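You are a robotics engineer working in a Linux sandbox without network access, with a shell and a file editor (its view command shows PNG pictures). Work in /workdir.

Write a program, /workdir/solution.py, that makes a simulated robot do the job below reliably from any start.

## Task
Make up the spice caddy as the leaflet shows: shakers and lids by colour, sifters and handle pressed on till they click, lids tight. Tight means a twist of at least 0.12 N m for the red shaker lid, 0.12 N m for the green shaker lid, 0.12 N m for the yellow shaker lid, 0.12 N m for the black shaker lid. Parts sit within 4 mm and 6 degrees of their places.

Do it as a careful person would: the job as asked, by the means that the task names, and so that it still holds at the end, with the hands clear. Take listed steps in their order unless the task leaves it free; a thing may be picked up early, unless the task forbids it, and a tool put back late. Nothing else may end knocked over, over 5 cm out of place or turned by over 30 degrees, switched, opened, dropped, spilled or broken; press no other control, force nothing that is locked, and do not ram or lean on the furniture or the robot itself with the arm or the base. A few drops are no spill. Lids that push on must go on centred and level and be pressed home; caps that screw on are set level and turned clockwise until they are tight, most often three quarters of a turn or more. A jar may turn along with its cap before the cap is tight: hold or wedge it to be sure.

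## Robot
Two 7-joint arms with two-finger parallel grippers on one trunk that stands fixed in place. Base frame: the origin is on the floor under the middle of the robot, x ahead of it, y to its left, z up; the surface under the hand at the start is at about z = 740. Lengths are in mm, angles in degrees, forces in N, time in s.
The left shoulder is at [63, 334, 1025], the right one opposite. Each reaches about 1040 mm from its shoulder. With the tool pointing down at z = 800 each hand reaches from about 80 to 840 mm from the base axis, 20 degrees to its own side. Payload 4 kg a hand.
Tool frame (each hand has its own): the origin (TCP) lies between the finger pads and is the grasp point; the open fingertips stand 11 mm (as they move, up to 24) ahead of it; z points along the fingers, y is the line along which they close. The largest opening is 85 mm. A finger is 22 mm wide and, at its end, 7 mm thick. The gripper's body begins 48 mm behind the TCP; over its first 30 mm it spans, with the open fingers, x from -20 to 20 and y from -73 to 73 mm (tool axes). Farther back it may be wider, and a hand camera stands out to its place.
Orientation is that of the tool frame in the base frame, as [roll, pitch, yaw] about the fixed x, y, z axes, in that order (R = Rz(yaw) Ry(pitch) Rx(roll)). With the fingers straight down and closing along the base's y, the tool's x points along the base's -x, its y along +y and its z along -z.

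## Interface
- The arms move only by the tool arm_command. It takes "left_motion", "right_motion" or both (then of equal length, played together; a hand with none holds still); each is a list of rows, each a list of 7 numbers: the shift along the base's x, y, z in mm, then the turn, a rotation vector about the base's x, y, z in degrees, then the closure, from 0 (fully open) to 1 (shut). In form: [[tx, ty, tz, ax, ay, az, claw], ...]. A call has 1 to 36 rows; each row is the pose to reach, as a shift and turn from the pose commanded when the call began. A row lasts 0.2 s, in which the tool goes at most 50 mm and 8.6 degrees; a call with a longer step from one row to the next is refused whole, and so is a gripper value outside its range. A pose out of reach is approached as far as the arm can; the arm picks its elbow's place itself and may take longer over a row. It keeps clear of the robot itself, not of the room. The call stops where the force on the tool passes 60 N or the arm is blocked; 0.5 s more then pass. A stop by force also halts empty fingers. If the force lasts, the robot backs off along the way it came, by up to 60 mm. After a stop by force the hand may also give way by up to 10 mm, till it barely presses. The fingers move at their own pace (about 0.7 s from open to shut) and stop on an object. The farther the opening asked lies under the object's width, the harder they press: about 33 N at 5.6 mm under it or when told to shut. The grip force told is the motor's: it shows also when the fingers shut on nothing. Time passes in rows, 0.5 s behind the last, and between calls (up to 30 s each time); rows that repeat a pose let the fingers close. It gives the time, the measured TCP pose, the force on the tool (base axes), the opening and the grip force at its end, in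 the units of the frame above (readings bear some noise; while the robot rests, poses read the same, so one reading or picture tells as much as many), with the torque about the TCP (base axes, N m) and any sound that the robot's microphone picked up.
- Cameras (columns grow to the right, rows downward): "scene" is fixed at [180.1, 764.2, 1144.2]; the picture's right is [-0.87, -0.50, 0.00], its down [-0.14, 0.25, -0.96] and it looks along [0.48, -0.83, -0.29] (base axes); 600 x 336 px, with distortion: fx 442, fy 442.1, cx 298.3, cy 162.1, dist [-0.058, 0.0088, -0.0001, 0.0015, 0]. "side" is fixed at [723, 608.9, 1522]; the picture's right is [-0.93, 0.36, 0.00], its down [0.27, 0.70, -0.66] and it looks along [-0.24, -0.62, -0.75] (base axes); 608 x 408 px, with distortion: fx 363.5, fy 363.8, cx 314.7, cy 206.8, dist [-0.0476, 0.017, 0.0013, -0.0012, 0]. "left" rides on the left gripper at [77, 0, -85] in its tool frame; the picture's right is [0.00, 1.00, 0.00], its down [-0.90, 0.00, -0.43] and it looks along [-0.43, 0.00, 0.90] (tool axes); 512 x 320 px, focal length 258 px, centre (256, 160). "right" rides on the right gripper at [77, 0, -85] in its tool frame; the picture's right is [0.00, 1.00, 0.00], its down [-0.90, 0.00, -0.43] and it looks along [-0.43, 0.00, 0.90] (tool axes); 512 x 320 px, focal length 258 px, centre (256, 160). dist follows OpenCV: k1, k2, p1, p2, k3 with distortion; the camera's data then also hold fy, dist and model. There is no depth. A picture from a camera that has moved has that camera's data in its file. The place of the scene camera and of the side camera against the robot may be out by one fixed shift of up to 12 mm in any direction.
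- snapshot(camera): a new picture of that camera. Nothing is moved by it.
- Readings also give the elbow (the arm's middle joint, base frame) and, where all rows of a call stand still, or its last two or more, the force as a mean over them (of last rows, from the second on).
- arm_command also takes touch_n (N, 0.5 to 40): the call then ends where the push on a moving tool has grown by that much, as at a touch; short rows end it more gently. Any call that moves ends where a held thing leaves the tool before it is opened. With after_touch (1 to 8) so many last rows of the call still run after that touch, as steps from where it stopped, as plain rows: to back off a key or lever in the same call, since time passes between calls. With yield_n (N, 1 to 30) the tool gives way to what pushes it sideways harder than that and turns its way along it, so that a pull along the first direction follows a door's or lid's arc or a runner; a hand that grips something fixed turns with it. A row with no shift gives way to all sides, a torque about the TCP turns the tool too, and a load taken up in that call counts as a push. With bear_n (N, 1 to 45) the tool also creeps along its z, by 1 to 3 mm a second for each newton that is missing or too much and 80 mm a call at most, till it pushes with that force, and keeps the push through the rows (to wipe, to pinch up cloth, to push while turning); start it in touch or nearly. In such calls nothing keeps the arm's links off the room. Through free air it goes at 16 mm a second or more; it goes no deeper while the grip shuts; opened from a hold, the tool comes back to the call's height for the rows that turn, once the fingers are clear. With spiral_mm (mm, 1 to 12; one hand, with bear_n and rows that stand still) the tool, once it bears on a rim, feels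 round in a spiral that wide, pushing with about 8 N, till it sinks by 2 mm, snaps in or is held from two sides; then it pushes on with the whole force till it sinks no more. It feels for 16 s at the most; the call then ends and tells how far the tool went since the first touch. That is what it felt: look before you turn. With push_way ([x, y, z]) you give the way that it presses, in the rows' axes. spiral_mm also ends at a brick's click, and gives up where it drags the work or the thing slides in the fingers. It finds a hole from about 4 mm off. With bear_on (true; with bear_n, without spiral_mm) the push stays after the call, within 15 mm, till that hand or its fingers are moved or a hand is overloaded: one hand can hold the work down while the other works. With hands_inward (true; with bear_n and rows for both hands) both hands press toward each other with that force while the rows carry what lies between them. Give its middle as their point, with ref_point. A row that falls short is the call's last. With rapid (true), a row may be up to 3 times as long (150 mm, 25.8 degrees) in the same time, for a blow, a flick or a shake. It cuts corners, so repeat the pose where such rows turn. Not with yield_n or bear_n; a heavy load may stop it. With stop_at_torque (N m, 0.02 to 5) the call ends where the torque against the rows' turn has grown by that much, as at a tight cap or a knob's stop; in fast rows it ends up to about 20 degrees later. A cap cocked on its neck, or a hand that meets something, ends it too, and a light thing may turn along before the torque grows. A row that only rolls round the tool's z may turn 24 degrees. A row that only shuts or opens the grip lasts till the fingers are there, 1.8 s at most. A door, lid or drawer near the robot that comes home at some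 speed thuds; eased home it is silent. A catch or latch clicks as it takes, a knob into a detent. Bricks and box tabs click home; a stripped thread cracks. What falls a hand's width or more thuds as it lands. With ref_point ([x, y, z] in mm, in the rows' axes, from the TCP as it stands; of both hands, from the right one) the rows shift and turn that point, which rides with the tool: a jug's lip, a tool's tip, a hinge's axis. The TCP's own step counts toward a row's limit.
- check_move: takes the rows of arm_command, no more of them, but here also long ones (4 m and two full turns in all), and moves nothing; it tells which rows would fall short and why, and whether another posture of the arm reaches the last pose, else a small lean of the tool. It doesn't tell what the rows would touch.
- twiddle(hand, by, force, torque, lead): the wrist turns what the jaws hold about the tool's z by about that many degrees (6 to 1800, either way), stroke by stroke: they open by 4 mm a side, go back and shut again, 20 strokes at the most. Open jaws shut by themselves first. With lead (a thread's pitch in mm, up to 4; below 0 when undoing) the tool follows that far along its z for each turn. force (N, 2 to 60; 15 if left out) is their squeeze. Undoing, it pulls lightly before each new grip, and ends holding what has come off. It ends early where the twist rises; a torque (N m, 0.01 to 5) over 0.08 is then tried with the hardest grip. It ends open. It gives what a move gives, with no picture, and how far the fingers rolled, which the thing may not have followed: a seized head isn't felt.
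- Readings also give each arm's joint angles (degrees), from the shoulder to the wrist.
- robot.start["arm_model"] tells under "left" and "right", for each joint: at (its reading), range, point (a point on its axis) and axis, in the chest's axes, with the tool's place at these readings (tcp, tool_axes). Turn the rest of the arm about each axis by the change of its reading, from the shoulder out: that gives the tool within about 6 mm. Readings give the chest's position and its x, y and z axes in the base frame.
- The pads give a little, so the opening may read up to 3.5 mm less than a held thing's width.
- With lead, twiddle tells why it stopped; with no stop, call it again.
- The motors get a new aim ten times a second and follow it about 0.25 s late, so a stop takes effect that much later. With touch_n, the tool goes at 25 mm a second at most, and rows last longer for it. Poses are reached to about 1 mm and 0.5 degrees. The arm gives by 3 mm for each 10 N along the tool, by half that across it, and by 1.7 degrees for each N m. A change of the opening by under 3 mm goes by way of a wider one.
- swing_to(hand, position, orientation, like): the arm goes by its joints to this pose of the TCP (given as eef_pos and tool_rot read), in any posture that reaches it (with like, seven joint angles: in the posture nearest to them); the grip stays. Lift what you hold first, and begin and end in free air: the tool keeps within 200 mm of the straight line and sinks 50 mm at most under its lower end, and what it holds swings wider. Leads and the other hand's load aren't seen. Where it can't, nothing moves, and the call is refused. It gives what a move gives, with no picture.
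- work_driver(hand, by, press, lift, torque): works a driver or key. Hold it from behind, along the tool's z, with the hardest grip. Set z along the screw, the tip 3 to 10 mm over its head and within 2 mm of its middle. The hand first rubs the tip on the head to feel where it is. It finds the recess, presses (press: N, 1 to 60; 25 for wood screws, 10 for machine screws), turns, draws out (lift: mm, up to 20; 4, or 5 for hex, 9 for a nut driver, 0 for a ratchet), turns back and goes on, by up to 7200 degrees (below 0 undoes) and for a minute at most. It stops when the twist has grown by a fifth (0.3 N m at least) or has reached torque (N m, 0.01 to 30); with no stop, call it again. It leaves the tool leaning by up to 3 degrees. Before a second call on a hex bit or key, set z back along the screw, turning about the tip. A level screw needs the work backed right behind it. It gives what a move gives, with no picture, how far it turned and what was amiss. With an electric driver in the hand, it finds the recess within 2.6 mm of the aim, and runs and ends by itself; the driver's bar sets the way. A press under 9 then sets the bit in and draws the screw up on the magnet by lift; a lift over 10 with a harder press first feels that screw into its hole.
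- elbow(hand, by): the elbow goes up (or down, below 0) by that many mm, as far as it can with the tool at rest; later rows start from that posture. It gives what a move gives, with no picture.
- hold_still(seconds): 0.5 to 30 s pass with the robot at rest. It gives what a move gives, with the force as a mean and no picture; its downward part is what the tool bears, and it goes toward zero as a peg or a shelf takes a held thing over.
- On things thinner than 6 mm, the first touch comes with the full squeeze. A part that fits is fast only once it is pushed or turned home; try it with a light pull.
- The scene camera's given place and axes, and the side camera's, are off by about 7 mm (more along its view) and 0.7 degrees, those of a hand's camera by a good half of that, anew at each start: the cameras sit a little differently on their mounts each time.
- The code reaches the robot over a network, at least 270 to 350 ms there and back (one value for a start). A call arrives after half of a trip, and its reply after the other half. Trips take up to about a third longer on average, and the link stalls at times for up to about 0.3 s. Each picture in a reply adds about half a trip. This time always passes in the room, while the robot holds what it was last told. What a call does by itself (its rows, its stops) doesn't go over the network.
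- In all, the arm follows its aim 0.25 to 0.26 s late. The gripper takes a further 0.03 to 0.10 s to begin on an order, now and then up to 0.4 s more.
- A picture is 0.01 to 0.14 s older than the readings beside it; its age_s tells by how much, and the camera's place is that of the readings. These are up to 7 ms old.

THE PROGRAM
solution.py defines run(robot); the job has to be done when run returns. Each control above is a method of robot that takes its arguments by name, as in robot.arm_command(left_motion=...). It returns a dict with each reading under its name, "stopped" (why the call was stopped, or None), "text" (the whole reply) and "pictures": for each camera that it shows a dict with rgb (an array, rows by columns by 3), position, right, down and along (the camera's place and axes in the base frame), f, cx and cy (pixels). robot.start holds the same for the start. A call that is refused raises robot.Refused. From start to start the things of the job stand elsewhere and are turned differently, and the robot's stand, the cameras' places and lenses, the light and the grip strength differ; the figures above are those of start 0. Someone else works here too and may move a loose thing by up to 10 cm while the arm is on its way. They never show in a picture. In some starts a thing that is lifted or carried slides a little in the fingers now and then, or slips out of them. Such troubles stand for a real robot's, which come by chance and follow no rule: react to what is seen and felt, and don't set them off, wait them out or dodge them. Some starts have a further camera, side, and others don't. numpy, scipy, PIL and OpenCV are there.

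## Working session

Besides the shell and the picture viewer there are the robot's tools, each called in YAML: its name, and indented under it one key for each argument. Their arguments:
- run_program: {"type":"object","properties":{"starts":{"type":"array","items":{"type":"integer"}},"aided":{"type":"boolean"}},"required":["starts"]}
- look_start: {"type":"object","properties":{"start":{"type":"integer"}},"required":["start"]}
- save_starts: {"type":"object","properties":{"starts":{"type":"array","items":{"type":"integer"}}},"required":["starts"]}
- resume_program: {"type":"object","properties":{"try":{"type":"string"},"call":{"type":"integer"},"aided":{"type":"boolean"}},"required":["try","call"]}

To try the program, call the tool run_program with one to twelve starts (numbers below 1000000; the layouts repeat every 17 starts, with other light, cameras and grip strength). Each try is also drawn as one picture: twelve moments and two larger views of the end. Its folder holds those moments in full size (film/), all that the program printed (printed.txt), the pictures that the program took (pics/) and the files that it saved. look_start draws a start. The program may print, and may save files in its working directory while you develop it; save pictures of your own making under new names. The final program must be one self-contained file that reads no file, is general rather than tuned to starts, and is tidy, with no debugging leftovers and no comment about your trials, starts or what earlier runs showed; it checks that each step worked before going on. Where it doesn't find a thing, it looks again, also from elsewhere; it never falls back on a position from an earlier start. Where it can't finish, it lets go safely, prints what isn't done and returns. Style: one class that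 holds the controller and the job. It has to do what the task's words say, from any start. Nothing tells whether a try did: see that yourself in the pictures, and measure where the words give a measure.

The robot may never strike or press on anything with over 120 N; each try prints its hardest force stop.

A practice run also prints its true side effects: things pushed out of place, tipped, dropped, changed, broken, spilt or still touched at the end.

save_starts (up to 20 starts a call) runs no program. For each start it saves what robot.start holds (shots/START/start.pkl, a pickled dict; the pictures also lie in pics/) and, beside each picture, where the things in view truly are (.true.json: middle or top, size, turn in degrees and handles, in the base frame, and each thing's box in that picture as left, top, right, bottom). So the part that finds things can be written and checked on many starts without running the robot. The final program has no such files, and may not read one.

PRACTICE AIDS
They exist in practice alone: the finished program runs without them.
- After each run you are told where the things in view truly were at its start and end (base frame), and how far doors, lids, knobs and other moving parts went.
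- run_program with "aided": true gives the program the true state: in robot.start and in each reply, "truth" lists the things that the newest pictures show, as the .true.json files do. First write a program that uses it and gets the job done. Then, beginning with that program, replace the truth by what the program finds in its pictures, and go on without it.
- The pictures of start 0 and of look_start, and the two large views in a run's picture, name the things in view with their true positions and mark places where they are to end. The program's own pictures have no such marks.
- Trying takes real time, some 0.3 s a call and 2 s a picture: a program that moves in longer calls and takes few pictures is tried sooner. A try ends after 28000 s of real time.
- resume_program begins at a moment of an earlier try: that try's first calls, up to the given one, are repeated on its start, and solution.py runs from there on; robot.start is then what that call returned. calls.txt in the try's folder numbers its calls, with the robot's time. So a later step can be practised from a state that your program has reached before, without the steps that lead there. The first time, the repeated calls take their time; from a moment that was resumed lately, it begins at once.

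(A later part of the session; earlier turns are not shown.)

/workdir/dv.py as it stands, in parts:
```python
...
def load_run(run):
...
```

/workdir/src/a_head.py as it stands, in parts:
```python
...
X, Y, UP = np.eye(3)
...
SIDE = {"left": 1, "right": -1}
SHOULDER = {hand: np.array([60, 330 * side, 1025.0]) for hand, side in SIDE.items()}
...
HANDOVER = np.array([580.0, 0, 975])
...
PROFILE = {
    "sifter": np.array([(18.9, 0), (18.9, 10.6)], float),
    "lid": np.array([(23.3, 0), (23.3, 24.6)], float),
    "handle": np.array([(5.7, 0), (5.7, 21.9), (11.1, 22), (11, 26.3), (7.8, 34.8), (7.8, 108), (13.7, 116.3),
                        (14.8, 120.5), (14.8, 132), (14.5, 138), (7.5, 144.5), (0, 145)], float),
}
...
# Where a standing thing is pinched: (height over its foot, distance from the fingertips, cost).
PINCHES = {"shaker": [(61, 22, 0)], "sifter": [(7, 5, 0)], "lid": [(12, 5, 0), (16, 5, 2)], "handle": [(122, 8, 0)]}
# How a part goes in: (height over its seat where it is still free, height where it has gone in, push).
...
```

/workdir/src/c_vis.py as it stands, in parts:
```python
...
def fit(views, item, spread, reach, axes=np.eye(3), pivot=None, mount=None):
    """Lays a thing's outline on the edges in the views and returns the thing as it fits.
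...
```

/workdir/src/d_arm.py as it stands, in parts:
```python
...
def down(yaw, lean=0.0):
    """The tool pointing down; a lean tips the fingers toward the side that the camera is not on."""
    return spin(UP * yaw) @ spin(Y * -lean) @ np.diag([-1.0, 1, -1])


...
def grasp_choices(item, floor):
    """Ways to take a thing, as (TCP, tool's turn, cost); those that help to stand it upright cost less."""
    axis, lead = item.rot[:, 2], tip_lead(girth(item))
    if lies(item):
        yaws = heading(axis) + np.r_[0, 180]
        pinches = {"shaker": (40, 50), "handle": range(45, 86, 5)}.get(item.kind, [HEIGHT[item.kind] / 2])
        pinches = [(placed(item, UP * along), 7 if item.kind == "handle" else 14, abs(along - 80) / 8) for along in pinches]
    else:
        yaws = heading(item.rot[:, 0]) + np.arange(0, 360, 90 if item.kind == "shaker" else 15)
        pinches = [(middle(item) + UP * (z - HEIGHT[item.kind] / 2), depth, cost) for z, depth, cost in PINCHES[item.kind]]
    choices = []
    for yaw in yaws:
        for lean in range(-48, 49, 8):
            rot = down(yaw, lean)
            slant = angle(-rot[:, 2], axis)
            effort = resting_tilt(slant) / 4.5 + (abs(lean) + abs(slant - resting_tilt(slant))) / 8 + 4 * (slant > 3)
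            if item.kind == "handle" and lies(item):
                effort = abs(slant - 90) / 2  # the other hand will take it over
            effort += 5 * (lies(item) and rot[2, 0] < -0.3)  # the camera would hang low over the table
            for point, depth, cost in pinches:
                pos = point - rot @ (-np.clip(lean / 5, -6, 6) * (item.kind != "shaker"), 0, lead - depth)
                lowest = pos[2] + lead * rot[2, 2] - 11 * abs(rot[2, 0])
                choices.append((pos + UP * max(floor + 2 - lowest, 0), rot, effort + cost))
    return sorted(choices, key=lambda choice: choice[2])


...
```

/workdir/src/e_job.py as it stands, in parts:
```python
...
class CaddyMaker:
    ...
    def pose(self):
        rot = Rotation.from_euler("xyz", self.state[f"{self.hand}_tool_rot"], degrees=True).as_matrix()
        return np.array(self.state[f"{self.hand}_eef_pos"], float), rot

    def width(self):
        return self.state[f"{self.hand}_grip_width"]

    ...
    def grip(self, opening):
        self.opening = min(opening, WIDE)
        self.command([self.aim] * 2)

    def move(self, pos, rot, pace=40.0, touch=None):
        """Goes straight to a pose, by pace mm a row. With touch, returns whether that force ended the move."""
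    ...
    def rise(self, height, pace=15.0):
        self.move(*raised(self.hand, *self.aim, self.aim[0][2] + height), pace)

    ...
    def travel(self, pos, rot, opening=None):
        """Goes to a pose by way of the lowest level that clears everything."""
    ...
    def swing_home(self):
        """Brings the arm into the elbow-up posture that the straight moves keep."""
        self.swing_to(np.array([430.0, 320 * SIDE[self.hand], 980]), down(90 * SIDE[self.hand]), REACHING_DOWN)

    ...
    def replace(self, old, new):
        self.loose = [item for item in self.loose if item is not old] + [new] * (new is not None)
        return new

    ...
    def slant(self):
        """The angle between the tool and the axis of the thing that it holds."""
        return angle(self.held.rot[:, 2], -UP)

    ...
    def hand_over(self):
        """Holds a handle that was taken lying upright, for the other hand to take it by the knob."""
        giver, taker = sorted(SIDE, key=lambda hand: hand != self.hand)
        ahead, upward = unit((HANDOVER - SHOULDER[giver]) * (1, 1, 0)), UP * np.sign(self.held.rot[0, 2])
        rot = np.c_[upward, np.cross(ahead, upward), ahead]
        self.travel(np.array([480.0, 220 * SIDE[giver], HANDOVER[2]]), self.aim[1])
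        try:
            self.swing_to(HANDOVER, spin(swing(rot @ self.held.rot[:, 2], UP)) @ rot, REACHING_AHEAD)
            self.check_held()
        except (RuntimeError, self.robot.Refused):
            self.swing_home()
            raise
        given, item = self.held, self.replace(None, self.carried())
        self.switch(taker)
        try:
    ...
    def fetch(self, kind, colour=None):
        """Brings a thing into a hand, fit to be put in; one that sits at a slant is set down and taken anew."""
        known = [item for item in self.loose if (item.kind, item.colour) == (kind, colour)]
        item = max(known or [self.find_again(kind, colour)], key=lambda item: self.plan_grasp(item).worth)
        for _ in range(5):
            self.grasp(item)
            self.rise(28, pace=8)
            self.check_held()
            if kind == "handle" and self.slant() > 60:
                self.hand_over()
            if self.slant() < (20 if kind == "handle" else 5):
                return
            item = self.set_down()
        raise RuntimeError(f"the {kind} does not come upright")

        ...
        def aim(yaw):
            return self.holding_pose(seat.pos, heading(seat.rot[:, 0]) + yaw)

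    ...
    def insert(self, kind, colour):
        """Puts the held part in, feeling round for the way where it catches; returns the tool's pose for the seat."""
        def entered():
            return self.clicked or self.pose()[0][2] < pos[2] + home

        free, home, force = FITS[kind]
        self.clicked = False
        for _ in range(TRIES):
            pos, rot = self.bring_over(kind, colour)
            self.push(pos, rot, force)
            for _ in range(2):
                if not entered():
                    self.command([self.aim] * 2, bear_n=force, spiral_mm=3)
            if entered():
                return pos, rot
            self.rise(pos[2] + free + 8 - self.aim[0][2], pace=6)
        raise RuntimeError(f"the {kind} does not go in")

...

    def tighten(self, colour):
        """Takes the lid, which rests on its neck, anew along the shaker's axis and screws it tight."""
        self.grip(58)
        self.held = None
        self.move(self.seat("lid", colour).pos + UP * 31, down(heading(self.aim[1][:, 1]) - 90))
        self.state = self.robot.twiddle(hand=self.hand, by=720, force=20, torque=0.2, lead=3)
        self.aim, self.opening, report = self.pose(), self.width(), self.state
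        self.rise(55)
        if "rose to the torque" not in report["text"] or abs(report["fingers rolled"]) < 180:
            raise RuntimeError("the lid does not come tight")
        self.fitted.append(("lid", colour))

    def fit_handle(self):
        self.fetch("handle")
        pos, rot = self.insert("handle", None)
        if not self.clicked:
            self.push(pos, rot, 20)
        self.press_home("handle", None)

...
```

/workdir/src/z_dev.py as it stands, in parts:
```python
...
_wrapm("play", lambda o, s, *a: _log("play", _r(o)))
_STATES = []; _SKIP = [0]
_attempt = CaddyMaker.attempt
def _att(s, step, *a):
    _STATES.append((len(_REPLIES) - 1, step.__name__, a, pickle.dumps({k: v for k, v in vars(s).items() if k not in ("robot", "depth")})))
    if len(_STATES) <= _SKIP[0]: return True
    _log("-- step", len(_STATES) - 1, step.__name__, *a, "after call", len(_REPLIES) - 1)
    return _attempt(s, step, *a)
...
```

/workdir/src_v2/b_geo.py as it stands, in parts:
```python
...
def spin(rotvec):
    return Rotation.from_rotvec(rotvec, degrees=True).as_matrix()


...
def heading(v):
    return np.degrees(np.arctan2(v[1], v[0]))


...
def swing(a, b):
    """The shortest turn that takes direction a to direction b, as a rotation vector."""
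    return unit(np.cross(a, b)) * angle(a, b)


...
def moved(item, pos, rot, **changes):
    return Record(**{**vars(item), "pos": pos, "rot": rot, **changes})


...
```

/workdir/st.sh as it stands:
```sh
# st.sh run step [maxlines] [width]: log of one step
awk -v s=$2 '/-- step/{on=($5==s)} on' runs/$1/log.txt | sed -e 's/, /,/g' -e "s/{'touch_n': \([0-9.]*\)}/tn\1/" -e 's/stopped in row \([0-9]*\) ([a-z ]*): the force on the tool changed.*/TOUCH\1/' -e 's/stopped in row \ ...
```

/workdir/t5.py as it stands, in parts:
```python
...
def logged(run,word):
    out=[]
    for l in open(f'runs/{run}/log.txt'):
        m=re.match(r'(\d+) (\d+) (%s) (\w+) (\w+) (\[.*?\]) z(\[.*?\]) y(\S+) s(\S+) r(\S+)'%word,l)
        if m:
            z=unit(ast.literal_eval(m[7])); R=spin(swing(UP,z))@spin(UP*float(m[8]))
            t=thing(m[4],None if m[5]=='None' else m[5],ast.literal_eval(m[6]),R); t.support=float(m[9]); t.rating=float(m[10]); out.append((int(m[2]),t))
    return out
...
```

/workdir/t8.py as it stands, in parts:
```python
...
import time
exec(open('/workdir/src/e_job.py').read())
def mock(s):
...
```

View /workdir/v/a.png

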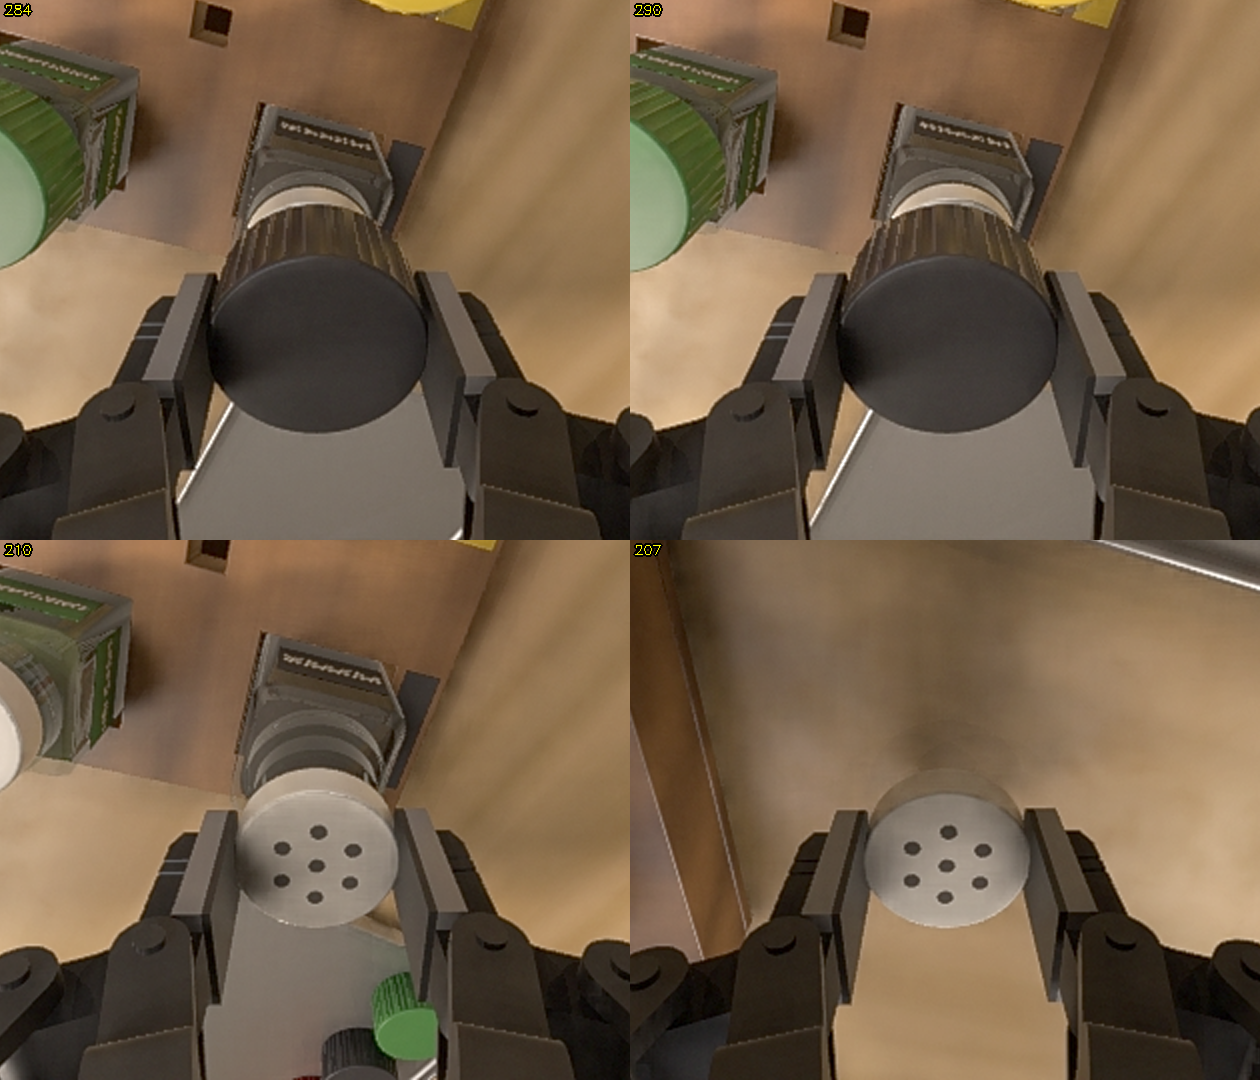

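```bash
cd /workdir && cat > t9.py <<'E'
from t5 import *
D={'sifter':[],'lid':[]}
for run in sorted(r[5:] for r in glob.glob('runs/009*')):
    V,R=load_run(run); St=dict(logged(run,'settle')); 
    for n,h in logged(run,'in_hand'):
        if h.kind in D and n-3 in St and St[n-3].kind==h.kind and n-3 in V and V[n-3].tool[2,2]<-.999:
            D[h.kind].append((V[n-3],St[n-3],V[n]))
for kind,r0,h0 in (('sifter',18.9,10.6),('lid',23.3,24.6)):
    res=[]
    for rb in r0+np.r_[-.2,0,.2,.4]:
      for rt in r0+np.r_[-.6,-.3,0,.3]:
        for h in h0+np.r_[-.4,0,.4,.8]:
            PROFILE[kind]=np.array([(rb,0),(rt,h)]); S=[]
            for v0,s,v in D[kind][::3]:
                f=fit([v0],moved(s,[*s.pos[:2],744 if s.pos[2]>742 else 740]+np.zeros(3),s.rot),(3,3,0,0,0,0),3.0); S.append(f.support)
            res.append((np.mean(S).round(3),np.min(S).round(2),rb.round(1),rt.round(1),h.round(1)))
    print(kind,[tuple(map(float,r)) for r in sorted(res)[::-1][:6]],[float(r[0]) for r in res if r[2:]==(r0,r0,h0)])
E
time python3 t9.py
```

```text
sifter [(0.8820000290870667, 0.7799999713897705, 19.1, 18.9, 10.2), (0.8759999871253967, 0.7900000214576721, 18.9, 18.9, 10.2), (0.871999979019165, 0.800000011920929, 18.9, 18.9, 10.6), (0.8610000014305115, 0.7200000286102295, 19.1, 18.9, 10.6), (0.8560000061988831, 0.6800000071525574, 19.3, 18.9, 10.2), (0.8519999980926514, 0.7200000286102295, 18.7, 18.6, 11.0)] [0.871999979019165]
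lid [(0.765999972820282, 0.6399999856948853, 23.7, 23.6, 24.2), (0.7590000033378601, 0.5799999833106995, 23.5, 23.6, 24.2), (0.7549999952316284, 0.5699999928474426, 23.5, 23.0, 25.0), (0.7509999871253967, 0.5899999737739563, 23.7, 23.0, 25.0), (0.7390000224113464, 0.6000000238418579, 23.7, 23.0, 24.6), (0.7369999885559082, 0.6100000143051147, 23.3, 23.0, 25.4)] [0.6899999976158142]
real	0m35.505s
user	0m33.464s
sys	0m1.863s
```

```bash
cd /workdir && cat > ed.py <<'E'
def sub(f,a,b,n=1):
    s=open(f).read(); assert s.count(a)==n,(f,a,s.count(a)); open(f,'w').write(s.replace(a,b))
def between(f,a,b,new):
    s=open(f).read(); i=s.index(a); j=s.index(b,i); open(f,'w').write(s[:i]+new+s[j:])
A,B,C,D,J,Z='src/a_head.py','src/b_geo.py','src/c_vis.py','src/d_arm.py','src/e_job.py','src/z_dev.py'
E
python3 - <<'E'
from ed import *
sub(A,'(18.9, 0), (18.9, 10.6)','(19.0, 0), (18.9, 10.3)')
sub(A,'(23.3, 0), (23.3, 24.6)','(23.5, 0), (23.5, 24.3)')
sub(J,'bear_n=force, spiral_mm=3)','bear_n=force, spiral_mm=3, push_way=[0, 0, -1])')
sub(J,'self.slant() < (20 if kind == "handle" else 5)','self.slant() < (5 if kind == "sifter" else 11)')
between(J,'    def tighten(','    def fit_handle(','''    def twiddle(self, turn, **options):
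        """Turns the lid between the fingers, following its thread; returns the robot's report."""
        self.state = self.robot.twiddle(hand=self.hand, by=turn, force=20, lead=3 if turn > 0 else -3, **options)
        self.aim, self.opening = self.pose(), self.width()
        return self.state

    def tighten(self, colour):
        """Takes the lid, which rests on its neck, anew along the shaker's axis and screws it tight."""
        seat = self.seat("lid", colour)
        self.grip(58)
        self.held = None
        self.move(seat.pos + UP * 31, down(heading(self.aim[1][:, 1]) - 90))
        report = self.twiddle(720, torque=0.2)
        tight = "rose to the torque" in report["text"] and abs(report["fingers rolled"]) > 180
        if not tight:
            self.twiddle(-abs(report["fingers rolled"]) - 60)
            self.grip(58)
        self.rise(55)
        if not tight:
            self.replace(None, moved(seat, seat.pos + UP * 4, seat.rot))
            raise RuntimeError("the lid does not come tight")
        self.fitted.append(("lid", colour))

''')
sub(Z,'''    if len(_STATES) <= _SKIP[0]: return True
''','''    if len(_STATES) <= _SKIP[0] or len(_STATES) - 1 in _OPT.get("skip", ()): return True
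    if "hook" in _OPT: _OPT["hook"](s, len(_STATES) - 1)
''')
sub(Z,'_STATES = []; _SKIP = [0]','_STATES = []; _SKIP = [0]; _OPT = {}\n#OPT')
open('build.sh','w').write('''cd /workdir/src; if [ "$1" = final ]; then cat a_head.py b_geo.py c_vis.py d_arm.py e_job.py > ../solution.py; else cat a_head.py b_geo.py c_vis.py d_arm.py e_job.py z_dev.py $1 > ../solution.py; fi; cd ..; python3 -m py_compile solution.py && wc -l solution.py\n''')
open('src/o_handle.py','w').write('_OPT["skip"] = range(3, 15)\n')
E
sh build.sh o_handle.py
```

```text
1490 solution.py
```

run_program:
  starts: [36,37,38,47,50]
  aided: true

```text
start 36: the program ran to its end; ended at 359 s after 129 calls; force stops 0; side effects: none; picture: runs/010_start36/film.png
truly, at the start (base frame, mm): spice caddy middle [654.0, 76.0, 757.0], turned -90.0 degrees; paprika shaker middle [691.0, 294.0, 788.0], turned -119.0 degrees; oregano shaker middle [607.0, 402.0, 788.0], turned -89.0 degrees; garlic shaker middle [482.0, 306.0, 784.0], turned 125.0 degrees; pepper shaker middle [672.0, 429.0, 788.0], turned 104.0 degrees; white sifter middle [502.0, -56.0, 745.0], turned -99.0 degrees; red shaker lid middle [688.0, -207.0, 756.0], turned 91.0 degrees; white sifter middle [522.0, -146.0, 745.0], turned -136.0 degrees; green shaker lid middle [710.0, -77.0, 756.0], turned 143.0 degrees; white sifter middle [533.0, -226.0, 745.0], turned 115.0 degrees; yellow shaker lid middle [710.0, -315.0, 756.0], turned -121.0 degrees; white sifter middle [604.0, -266.0, 749.0], turned 91.0 degrees; black shaker lid middle [688.0, -147.0, 756.0], turned 91.0 degrees; caddy handle middle [608.0, -393.0, 758.0], turned 69.0 degrees; lid tray middle [648.0, -206.0, 754.0], turned -89.0 degrees
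truly, at the end (base frame, mm): spice caddy middle [469.0, 96.0, 757.0], turned -91.0 degrees; paprika shaker middle [691.0, 294.0, 788.0], turned -119.0 degrees; oregano shaker middle [607.0, 402.0, 788.0], turned -89.0 degrees; garlic shaker middle [482.0, 306.0, 784.0], turned 125.0 degrees; pepper shaker middle [672.0, 429.0, 788.0], turned 104.0 degrees; white sifter middle [502.0, -56.0, 745.0], turned -99.0 degrees; red shaker lid middle [688.0, -207.0, 756.0], turned 91.0 degrees; white sifter middle [522.0, -146.0, 745.0], turned -136.0 degrees; green shaker lid middle [710.0, -77.0, 756.0], turned 143.0 degrees; white sifter middle [533.0, -226.0, 745.0], turned 115.0 degrees; yellow shaker lid middle [710.0, -315.0, 756.0], turned -121.0 degrees; white sifter middle [604.0, -266.0, 749.0], turned 91.0 degrees; black shaker lid middle [688.0, -147.0, 756.0], turned 91.0 degrees; caddy handle middle [469.0, 96.0, 826.0], turned 38.0 degrees; lid tray middle [648.0, -206.0, 754.0], turned -89.0 degrees; shaker tray middle [659.0, 358.0, 746.0], turned -85.0 degrees
bring_caddy_near : the caddy has moved
fitted 1 t 358.6 calls 130 real 635

start 37: the program ran to its end; ended at 549 s after 218 calls; force stops 0; side effects: none; picture: runs/010_start37/film.png
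truly, at the start (base frame, mm): spice caddy middle [705.0, 5.0, 757.0], turned -74.0 degrees; paprika shaker middle [761.0, 204.0, 788.0], turned -84.0 degrees; oregano shaker middle [660.0, 294.0, 788.0], turned -91.0 degrees; garlic shaker middle [663.0, 215.0, 788.0], turned -105.0 degrees; pepper shaker middle [767.0, 277.0, 788.0], turned -145.0 degrees; white sifter middle [530.0, -165.0, 745.0], turned -108.0 degrees; red shaker lid middle [735.0, -302.0, 756.0], turned 90.0 degrees; white sifter middle [672.0, -209.0, 749.0], turned -91.0 degrees; green shaker lid middle [735.0, -182.0, 756.0], turned 90.0 degrees; white sifter middle [650.0, -300.0, 749.0], turned 90.0 degrees; yellow shaker lid middle [735.0, -362.0, 756.0], turned 90.0 degrees; white sifter middle [569.0, -354.0, 745.0], turned -5.0 degrees; black shaker lid middle [735.0, -242.0, 756.0], turned 90.0 degrees; caddy handle middle [708.0, -443.0, 757.0], turned 93.0 degrees; shaker tray middle [711.0, 249.0, 746.0], turned -87.0 degrees
truly, at the end (base frame, mm): spice caddy middle [526.0, -4.0, 757.0], turned -74.0 degrees; paprika shaker middle [761.0, 204.0, 788.0], turned -84.0 degrees; oregano shaker middle [660.0, 294.0, 788.0], turned -91.0 degrees; garlic shaker middle [663.0, 215.0, 788.0], turned -105.0 degrees; pepper shaker middle [767.0, 277.0, 788.0], turned -145.0 degrees; white sifter middle [530.0, -165.0, 745.0], turned -108.0 degrees; red shaker lid middle [735.0, -302.0, 756.0], turned 90.0 degrees; white sifter middle [672.0, -209.0, 749.0], turned -91.0 degrees; green shaker lid middle [735.0, -182.0, 756.0], turned 90.0 degrees; white sifter middle [650.0, -300.0, 749.0], turned 90.0 degrees; yellow shaker lid middle [735.0, -362.0, 756.0], turned 90.0 degrees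; white sifter middle [569.0, -354.0, 745.0], turned -5.0 degrees; black shaker lid middle [735.0, -242.0, 756.0], turned 90.0 degrees; caddy handle middle [708.0, -443.0, 757.0], turned 93.0 degrees; lid tray middle [695.0, -300.0, 754.0], turned -90.0 degrees
fit_handle : the fingers do not get round the handle
fit_handle : the fingers do not get round the handle
fit_handle : the fingers do not get round the handle
not done: fit_handle
not done: inspect
fitted 0 t 549.0 calls 219 real 910

start 38: the program ran to its end; ended at 433 s after 159 calls; force stops 0; side effects: none; picture: runs/010_start38/film.png
truly, at the start (base frame, mm): spice caddy middle [699.0, 66.0, 757.0], turned -90.0 degrees; paprika shaker middle [734.0, 328.0, 788.0], turned -51.0 degrees; oregano shaker middle [533.0, 410.0, 784.0], turned -129.0 degrees; garlic shaker middle [658.0, 293.0, 788.0], turned -84.0 degrees; pepper shaker middle [758.0, 417.0, 788.0], turned 94.0 degrees; white sifter middle [650.0, -80.0, 749.0], turned 90.0 degrees; red shaker lid middle [735.0, -202.0, 756.0], turned 90.0 degrees; white sifter middle [574.0, -108.0, 745.0], turned -74.0 degrees; green shaker lid middle [735.0, -82.0, 756.0], turned 90.0 degrees; white sifter middle [650.0, -200.0, 749.0], turned 90.0 degrees; yellow shaker lid middle [735.0, -262.0, 756.0], turned 90.0 degrees; white sifter middle [555.0, -203.0, 745.0], turned 107.0 degrees; black shaker lid middle [735.0, -142.0, 756.0], turned 90.0 degrees; caddy handle middle [779.0, -326.0, 764.0], turned -86.0 degrees; lid tray middle [695.0, -200.0, 754.0], turned -90.0 degrees
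truly, at the end (base frame, mm): spice caddy middle [482.0, 85.0, 757.0], turned -90.0 degrees; paprika shaker middle [734.0, 328.0, 788.0], turned -51.0 degrees; oregano shaker middle [533.0, 410.0, 784.0], turned -129.0 degrees; garlic shaker middle [658.0, 293.0, 788.0], turned -84.0 degrees; pepper shaker middle [758.0, 417.0, 788.0], turned 94.0 degrees; white sifter middle [650.0, -80.0, 749.0], turned 90.0 degrees; red shaker lid middle [735.0, -202.0, 756.0], turned 90.0 degrees; white sifter middle [574.0, -108.0, 745.0], turned -74.0 degrees; green shaker lid middle [735.0, -82.0, 756.0], turned 90.0 degrees; white sifter middle [650.0, -200.0, 749.0], turned 90.0 degrees; yellow shaker lid middle [735.0, -262.0, 756.0], turned 90.0 degrees; white sifter middle [555.0, -203.0, 745.0], turned 107.0 degrees; black shaker lid middle [735.0, -142.0, 756.0], turned 90.0 degrees; caddy handle middle [482.0, 85.0, 826.0], turned -106.0 degrees; lid tray middle [695.0, -200.0, 754.0], turned -90.0 degrees; shaker tray middle [702.0, 345.0, 746.0], turned -86.0 degrees
fit_handle : it found no way there; nothing moved
fit_handle : it found no way there; nothing moved
fitted 1 t 433.0 calls 160 real 736

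start 47: the program ran to its end; ended at 411 s after 156 calls; force stops 0; side effects: none; picture: runs/010_start47/film.png
truly, at the start (base frame, mm): spice caddy middle [643.0, -16.0, 757.0], turned -7.0 degrees; paprika shaker middle [688.0, 172.0, 788.0], turned -93.0 degrees; oregano shaker middle [558.0, 403.0, 784.0], turned -28.0 degrees; garlic shaker middle [570.0, 180.0, 788.0], turned 165.0 degrees; pepper shaker middle [698.0, 267.0, 788.0], turned -98.0 degrees; white sifter middle [503.0, -166.0, 745.0], turned 107.0 degrees; red shaker lid middle [697.0, -315.0, 756.0], turned 86.0 degrees; white sifter middle [506.0, -248.0, 745.0], turned -91.0 degrees; green shaker lid middle [724.0, -191.0, 756.0], turned 8.0 degrees; white sifter middle [496.0, -358.0, 745.0], turned 55.0 degrees; yellow shaker lid middle [713.0, -413.0, 756.0], turned 171.0 degrees; white sifter middle [598.0, -391.0, 749.0], turned 174.0 degrees; black shaker lid middle [701.0, -255.0, 756.0], turned 86.0 degrees; caddy handle middle [606.0, -520.0, 756.0], turned -18.0 degrees; lid tray middle [657.0, -310.0, 754.0], turned -94.0 degrees; shaker tray middle [645.0, 224.0, 746.0], turned -96.0 degrees
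truly, at the end (base frame, mm): spice caddy middle [483.0, 5.0, 757.0], turned -7.0 degrees; paprika shaker middle [688.0, 172.0, 788.0], turned -93.0 degrees; oregano shaker middle [558.0, 403.0, 784.0], turned -28.0 degrees; garlic shaker middle [570.0, 180.0, 788.0], turned 165.0 degrees; pepper shaker middle [698.0, 267.0, 788.0], turned -98.0 degrees; white sifter middle [503.0, -166.0, 745.0], turned 107.0 degrees; red shaker lid middle [697.0, -315.0, 756.0], turned 86.0 degrees; white sifter middle [506.0, -248.0, 745.0], turned -91.0 degrees; green shaker lid middle [724.0, -191.0, 756.0], turned 8.0 degrees; white sifter middle [496.0, -358.0, 745.0], turned 55.0 degrees; yellow shaker lid middle [713.0, -413.0, 756.0], turned 171.0 degrees; white sifter middle [598.0, -391.0, 749.0], turned 174.0 degrees; black shaker lid middle [701.0, -255.0, 756.0], turned 86.0 degrees; caddy handle middle [483.0, 5.0, 826.0], turned 121.0 degrees; lid tray middle [657.0, -310.0, 754.0], turned -94.0 degrees; shaker tray middle [645.0, 224.0, 746.0], turned -96.0 degrees
fit_handle : it found no way there; nothing moved
fit_handle : it found no way there; nothing moved
fitted 1 t 410.8 calls 157 real 721

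start 50: the program ran to its end; ended at 378 s after 145 calls; force stops 0; side effects: none; picture: runs/010_start50/film.png
truly, at the start (base frame, mm): spice caddy middle [571.0, 108.0, 757.0], turned 140.0 degrees; paprika shaker middle [660.0, 283.0, 788.0], turned 2.0 degrees; oregano shaker middle [548.0, 371.0, 788.0], turned -92.0 degrees; garlic shaker middle [547.0, 302.0, 788.0], turned -88.0 degrees; pepper shaker middle [629.0, 367.0, 788.0], turned -64.0 degrees; white sifter middle [550.0, -80.0, 749.0], turned 90.0 degrees; red shaker lid middle [635.0, -202.0, 756.0], turned 90.0 degrees; white sifter middle [550.0, -140.0, 749.0], turned 90.0 degrees; green shaker lid middle [623.0, -75.0, 756.0], turned 27.0 degrees; white sifter middle [550.0, -200.0, 749.0], turned 90.0 degrees; yellow shaker lid middle [635.0, -262.0, 756.0], turned 90.0 degrees; white sifter middle [550.0, -260.0, 749.0], turned 90.0 degrees; black shaker lid middle [739.0, -161.0, 752.0], turned 75.0 degrees; caddy handle middle [567.0, -344.0, 762.0], turned 25.0 degrees; lid tray middle [595.0, -200.0, 754.0], turned -90.0 degrees; shaker tray middle [595.0, 350.0, 746.0], turned -90.0 degrees
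truly, at the end (base frame, mm): spice caddy middle [451.0, 108.0, 757.0], turned 139.0 degrees; paprika shaker middle [660.0, 283.0, 788.0], turned 2.0 degrees; oregano shaker middle [548.0, 371.0, 788.0], turned -92.0 degrees; garlic shaker middle [547.0, 302.0, 788.0], turned -88.0 degrees; pepper shaker middle [629.0, 367.0, 788.0], turned -64.0 degrees; white sifter middle [550.0, -80.0, 749.0], turned 90.0 degrees; red shaker lid middle [635.0, -202.0, 756.0], turned 90.0 degrees; white sifter middle [550.0, -140.0, 749.0], turned 90.0 degrees; green shaker lid middle [623.0, -75.0, 756.0], turned 27.0 degrees; white sifter middle [550.0, -200.0, 749.0], turned 90.0 degrees; yellow shaker lid middle [635.0, -262.0, 756.0], turned 90.0 degrees; white sifter middle [550.0, -260.0, 749.0], turned 90.0 degrees; black shaker lid middle [739.0, -161.0, 752.0], turned 75.0 degrees; caddy handle middle [379.0, -398.0, 753.0], turned 0.0 degrees; lid tray middle [595.0, -200.0, 754.0], turned -90.0 degrees; shaker tray middle [595.0, 350.0, 746.0], turned -90.0 degrees
fit_handle : it found no way there; nothing moved
fit_handle : it found no way there; nothing moved
fit_handle : it found no way there; nothing moved
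not done: fit_handle
not done: inspect
fitted 0 t 377.4 calls 146 real 646
```

```bash
cd /workdir && sh st.sh 010_start36 15 60 125 | grep -v "^[0-9]* [lr] .*tn6$" | sed -n '1,42p'; for s in 36 38 47 50; do grep -B1 "REFUSED\|swing" runs/010_start$s/log.txt | grep -v "^--" | sed -n '5,$p' | grep -A1 -B1 "REFUSED\|'like': \[32" | cut -c1-100 | head -8; echo; done
```

```text
88 -- step 15 fit_handle after call 87
88 == fit_handle
89 l [468.1,95.1,980.8] [-180,0,-90] F [-1,0,0] w 85.2 
90 l [399.3,480.1,980] [-180,0,-90] F [0,1,0] w 85.2 
91 r [616,-400,979.4] [180,0,-44] F [0,1,-1] w 34.1 
92 r [615.8,-401,835.1] [180,0,-44] F [0,1,-1] w 34.1 
94 settle handle None [557.4,-341.4,762.9] z[0.704,-0.708,-0.052] y137.4 s0.78 r0.60 ERR[0.5,0.3,1.1] tilt 93/93 d [1.4,-0.9,
95 r [617.2,-401.3,801.7] [-180,0,-45] F [0,0,0] w 34.1 
96 r [617.7,-401.6,776.2] [-180,0,-45] F [0,0,-1] w 34.1 tn4
97 settle handle None [557.9,-341.7,763.9] z[0.704,-0.707,-0.07] y136.8 s0.86 r0.61 ERR[0.9,0,0.8] tilt 94/93 d [0.4,-0.3,1] 
98 r [617.8,-401.6,776.1] [-180,0,-45] F [0,0,0] w 15.4 
98 plan handle [617.3,-401.6,776.1] yaw -225 lean 0 open 34.0 room 9.0 worth 12.9 True
99 r [617,-401.4,804.2] [-180,0,-45] F [0,0,2] w 15.4 
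100 in_hand handle None [557,-341.4,792] z[0.704,-0.706,-0.07] y-47.9 s0.63 r0.45 ERR[0.1,-0.6,0.9] tilt 94/93 tool [-84.9,0,
100 == hand_over
101 r [617.3,-401.6,975.3] [180,0,-45] F [1,-1,1] w 15.4 
102 r [480.7,-219.7,974.8] [180,0,-45] F [1,0,1] w 15.4 
103 swing r [580.1,-0.1,975.2] [-2,-86,-146] F [1,0,0] w 15.4 {'position': [580,0,975],'orientation': [1.2164726695324282,-85
104 in_hand handle None [595.2,9.9,891.3] z[0.003,-0.004,1] y-147.5 s0.66 r0.31 ERR[-0.6,-0.4,-0.2] tilt 0/1 tool [-85,-0.2,1
105 l [400.3,480.1,1071.6] [-180,0,-90] F [1,0,0] w 85.2 
106 l [596,8.8,1072.3] [180,0,-28] F [0,0,0] w 48.5 
107 settle handle None [596,11.1,891.9] z[0,-0.012,1] y-147.5 s0.72 r0.40 ERR[0,0.2,1.4] tilt 1/1 d [0.8,1.2,0.7] -0.0
108 l [596,10,1063.3] [180,0,-28] F [-1,0,0] w 48.5 
109 l [596.9,10.4,1029.8] [180,0,-27] F [0,-1,0] w 48.5 tn4
110 settle handle None [597.5,10.8,892.7] z[-0.007,-0.01,1] y-147.5 s0.76 r0.34 ERR[1,0,2.2] tilt 1/1 d [1.5,-0.3,0.8] -0.0
111 l [596.7,10,1029.8] [180,0,-27] F [0,-1,0] w 29.6 
111 plan handle [596,10.2,1029.7] yaw -207 lean 0 open 48.0 room 8.5 worth 14.9 True
112 r [580.4,0.4,975] [-1,-86,-146] F [1,0,1] w 50.4 
113 l [630.3,31.8,1029.3] [180,0,-27] F [1,0,0] w 29.6 
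114 l [519.8,249.2,1028.9] [180,0,-27] F [0,0,0] w 29.6 
115 swing r [430.3,-320.2,980.1] [180,0,90] F [0,1,0] w 50.4 {'position': [430,-320,980],'orientation': [-179.99999999999997,
116 l [467.9,97.4,1029.2] [180,0,-31] F [0,1,0] w 29.6 
117 l [467.9,96.7,965.7] [180,0,-31] F [1,0,0] w 29.6 
119 in_hand handle None [468.6,97,802] z[-0.005,-0.002,1] y149.4 s0.87 r0.33 ERR[-0.8,-0.1,0.5] tilt 0/1 tool [-0.8,-1.1,138.
119 settle caddy None [468.5,95.7,740] z[0,0,1] y-0.4 s0.94 r0.71 ERR[-0.5,-0.3,0] tilt 0/0 d [0,-0.1,0] 0.1
121 l [469.3,95.6,892] [180,0,-30] F [0,2,-1] w 29.6 tn5 heard: snap TOUCH29
121 push -0.7
122 l [469.2,95.2,893.1] [180,0,-30] F [0,-1,-1] w 40.7 
123 l [468.9,95.1,952.9] [180,0,-30] F [0,0,0] w 40.7 
  288 103 swing r [580.1, -0.1, 975.2] [-2.0, -86.0, -146.0] F [1.0, 0.0, -0.0] w 15.4 {'position': 
  311 114 arm_c l [519.8, 249.2, 1028.9] [180.0, 0.0, -27.0] F [-0.0, 0.0, 0.0] w 29.6 

246 90 REFUSED swing_to it found no way there; nothing moved
  253 91 swing r [429.9, -319.9, 979.6] [180.0, 0.0, 90.0] F [0.0, -1.0, -1.0] w 15.8 {'position': [
  298 111 arm_c r [480.0, -220.7, 974.5] [180.0, -0.0, -90.0] F [-0.0, -0.0, -0.0] w 15.3 
298 112 REFUSED swing_to it found no way there; nothing moved
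  308 113 swing r [429.8, -319.3, 979.5] [180.0, 0.0, 90.0] F [-1.0, 0.0, -0.0] w 15.3 {'position': 
  348 132 arm_c r [478.7, -219.6, 975.0] [-180.0, 0.0, 60.0] F [-0.0, -0.0, -0.0] w 15.4 
  362 133 swing r [580.2, 0.4, 974.6] [-174.0, 88.0, -142.0] F [0.0, 0.0, 0.0] w 15.4 {'position': [
  385 144 arm_c l [521.0, 250.5, 1031.5] [180.0, 0.0, -28.0] F [0.0, 0.0, -1.0] w 29.7 

232 86 REFUSED swing_to it found no way there; nothing moved
  235 87 swing r [429.8, -320.5, 980.0] [-180.0, 0.0, 90.0] F [0.0, 0.0, -1.0] w 15.3 {'position': [
  279 107 arm_c r [483.0, -220.3, 974.1] [180.0, -0.0, 30.0] F [-0.0, -0.0, -0.0] w 15.7 
279 108 REFUSED swing_to it found no way there; nothing moved
  284 109 swing r [429.5, -319.7, 979.8] [-180.0, 0.0, 90.0] F [-0.0, -0.0, -1.0] w 15.7 {'position'
  330 129 arm_c r [480.3, -219.8, 975.0] [180.0, -0.0, -90.0] F [-1.0, 0.0, -1.0] w 15.4 
  340 130 swing r [580.1, -0.3, 975.1] [175.0, -89.0, 38.0] F [-0.0, 1.0, -0.0] w 15.4 {'position': 
  362 141 arm_c l [521.9, 249.1, 1033.2] [180.0, -0.0, -28.0] F [0.0, 0.0, -1.0] w 29.7 

243 90 REFUSED swing_to it found no way there; nothing moved
  252 91 swing r [429.7, -319.7, 980.4] [-180.0, -0.0, 90.0] F [-0.0, 0.0, 0.0] w 15.6 {'position': 
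  298 111 arm_c r [480.1, -221.8, 976.3] [-180.0, 0.0, -90.0] F [1.0, -1.0, -1.0] w 15.7 
298 112 REFUSED swing_to it found no way there; nothing moved
  308 113 swing r [429.7, -319.7, 980.2] [180.0, -0.0, 90.0] F [-0.0, -0.0, -0.0] w 15.7 {'position'
  349 133 arm_c r [478.9, -220.4, 976.8] [-180.0, 0.0, 60.0] F [1.0, 0.0, -1.0] w 15.7 
349 134 REFUSED swing_to it found no way there; nothing moved
  353 135 swing r [429.5, -319.5, 979.7] [-180.0, 0.0, 90.0] F [0.0, -0.0, -0.0] w 15.7 {'position':
```

```bash
cd /workdir && sh st.sh 010_start37 15 22 150; sh st.sh 010_start36 2 14 150 | grep -v " [lr] \["
```

```text
73 -- step 15 fit_handle after call 72
73 == fit_handle
74 r [706.3,-440.3,899.5] [-180,8,6] F [1,0,0] w 23.5 
75 r [722.3,-443.8,842.1] [-180,8,6] F [0,0,0] w 23.5 
76 r [723.8,-442.8,817.5] [-180,8,6] F [0,-1,0] w 23.5 tn6
77 settle handle None [637.6,-447.2,747.5] z[0.993,0.052,0.109] y-1.1 s0.63 r0.47 ERR[1.6,-0.4,-1.5] tilt 84/88 d [1.9,4.8,0.8] -2.8
78 r [722.8,-442.5,807.4] [-180,8,3] F [0,0,0] w 23.5 
79 r [724.2,-440.8,791.1] [-180,8,3] F [1,0,1] w 23.5 tn4 TOUCH9
80 r [721.9,-441.9,817.2] [-180,8,3] F [0,0,1] w 23.5 
80 plan handle [726.1,-442.6,774] yaw -177 lean 8 open 24.0 room -5.6 worth -42.0 False
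80 == find_again handle
81 r [691.5,-436.6,949.3] [-180,8,3] F [0,0,1] w 23.5 
82 r [681.7,-438.4,949.1] [172,5,110] F [0,0,0] w 85.4 
84 r [681,-438.4,949] [172,-5,50] F [0,-1,0] w 85.4 
85 refound handle None [635.6,-448.5,759.1] z[0.997,0.071,0.018] y2.7 s0.68 r0.54 ERR[-0.1,-0.4,3.3] tilt 89/88
86 r [720.2,-442.5,950] [-180,0,4] F [-1,0,0] w 23.6 
87 r [720.8,-443,839.2] [180,0,4] F [1,0,0] w 23.6 
88 r [720.6,-442.8,813.5] [180,0,4] F [0,0,0] w 23.6 tn6
89 settle handle None [637,-446.8,758.2] z[0.999,0.048,0.023] y1.8 s0.64 r0.48 ERR[1.4,-0.3,2.9] tilt 89/88 d [1.4,1.8,-0.8] -1.3
90 r [723.3,-442.4,805.7] [180,8,3] F [0,0,0] w 23.6 
91 r [724.9,-442.5,790.8] [180,8,3] F [-1,0,1] w 23.6 tn4 TOUCH8
92 r [720.7,-441,816.6] [180,8,3] F [0,0,-1] w 23.6 
56 -- step 2 bring_caddy_near after call 55
56 == bring_caddy_near
62 settle caddy None [654.1,75.8,740] z[0,0,1] y-0.1 s0.96 r0.84 ERR[0.1,-0.2,0] tilt 0/0 d [-0.1,-0.1,0] 0.6
62 route [array([-95., 10.,  0.]),array([-190.,  20.,   0.])]
66 settle caddy None [655.1,72.5,740] z[0,0,1] y-0.7 s0.17 r0.04 ERR[67.1,-62.5,0] tilt 0/0 d [1.1,-3.3,0] -0.6
```

```bash
cd /workdir && python3 - <<'E'
from ed import *
sub(A,'[(122, 8, 0)]','[(127, 8, 0)]')
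sub(D,'range(45, 86, 5)','range(45, 101, 5)')
sub(D,'abs(along - 80) / 8','abs(along - 75) / 8')
sub(J,'np.array([430.0, 320 * SIDE[self.hand], 980])','np.array([430.0, 320 * SIDE[self.hand], 1050])')
sub(J,'''        self.travel(np.array([480.0, 220 * SIDE[giver], HANDOVER[2]]), self.aim[1])
''','''        self.travel(SHOULDER[giver] + ahead * 450 + UP * 25, spin(swing(ahead, -UP)) @ rot)
''')
E
sh build.sh
```

```text
1489 solution.py
```

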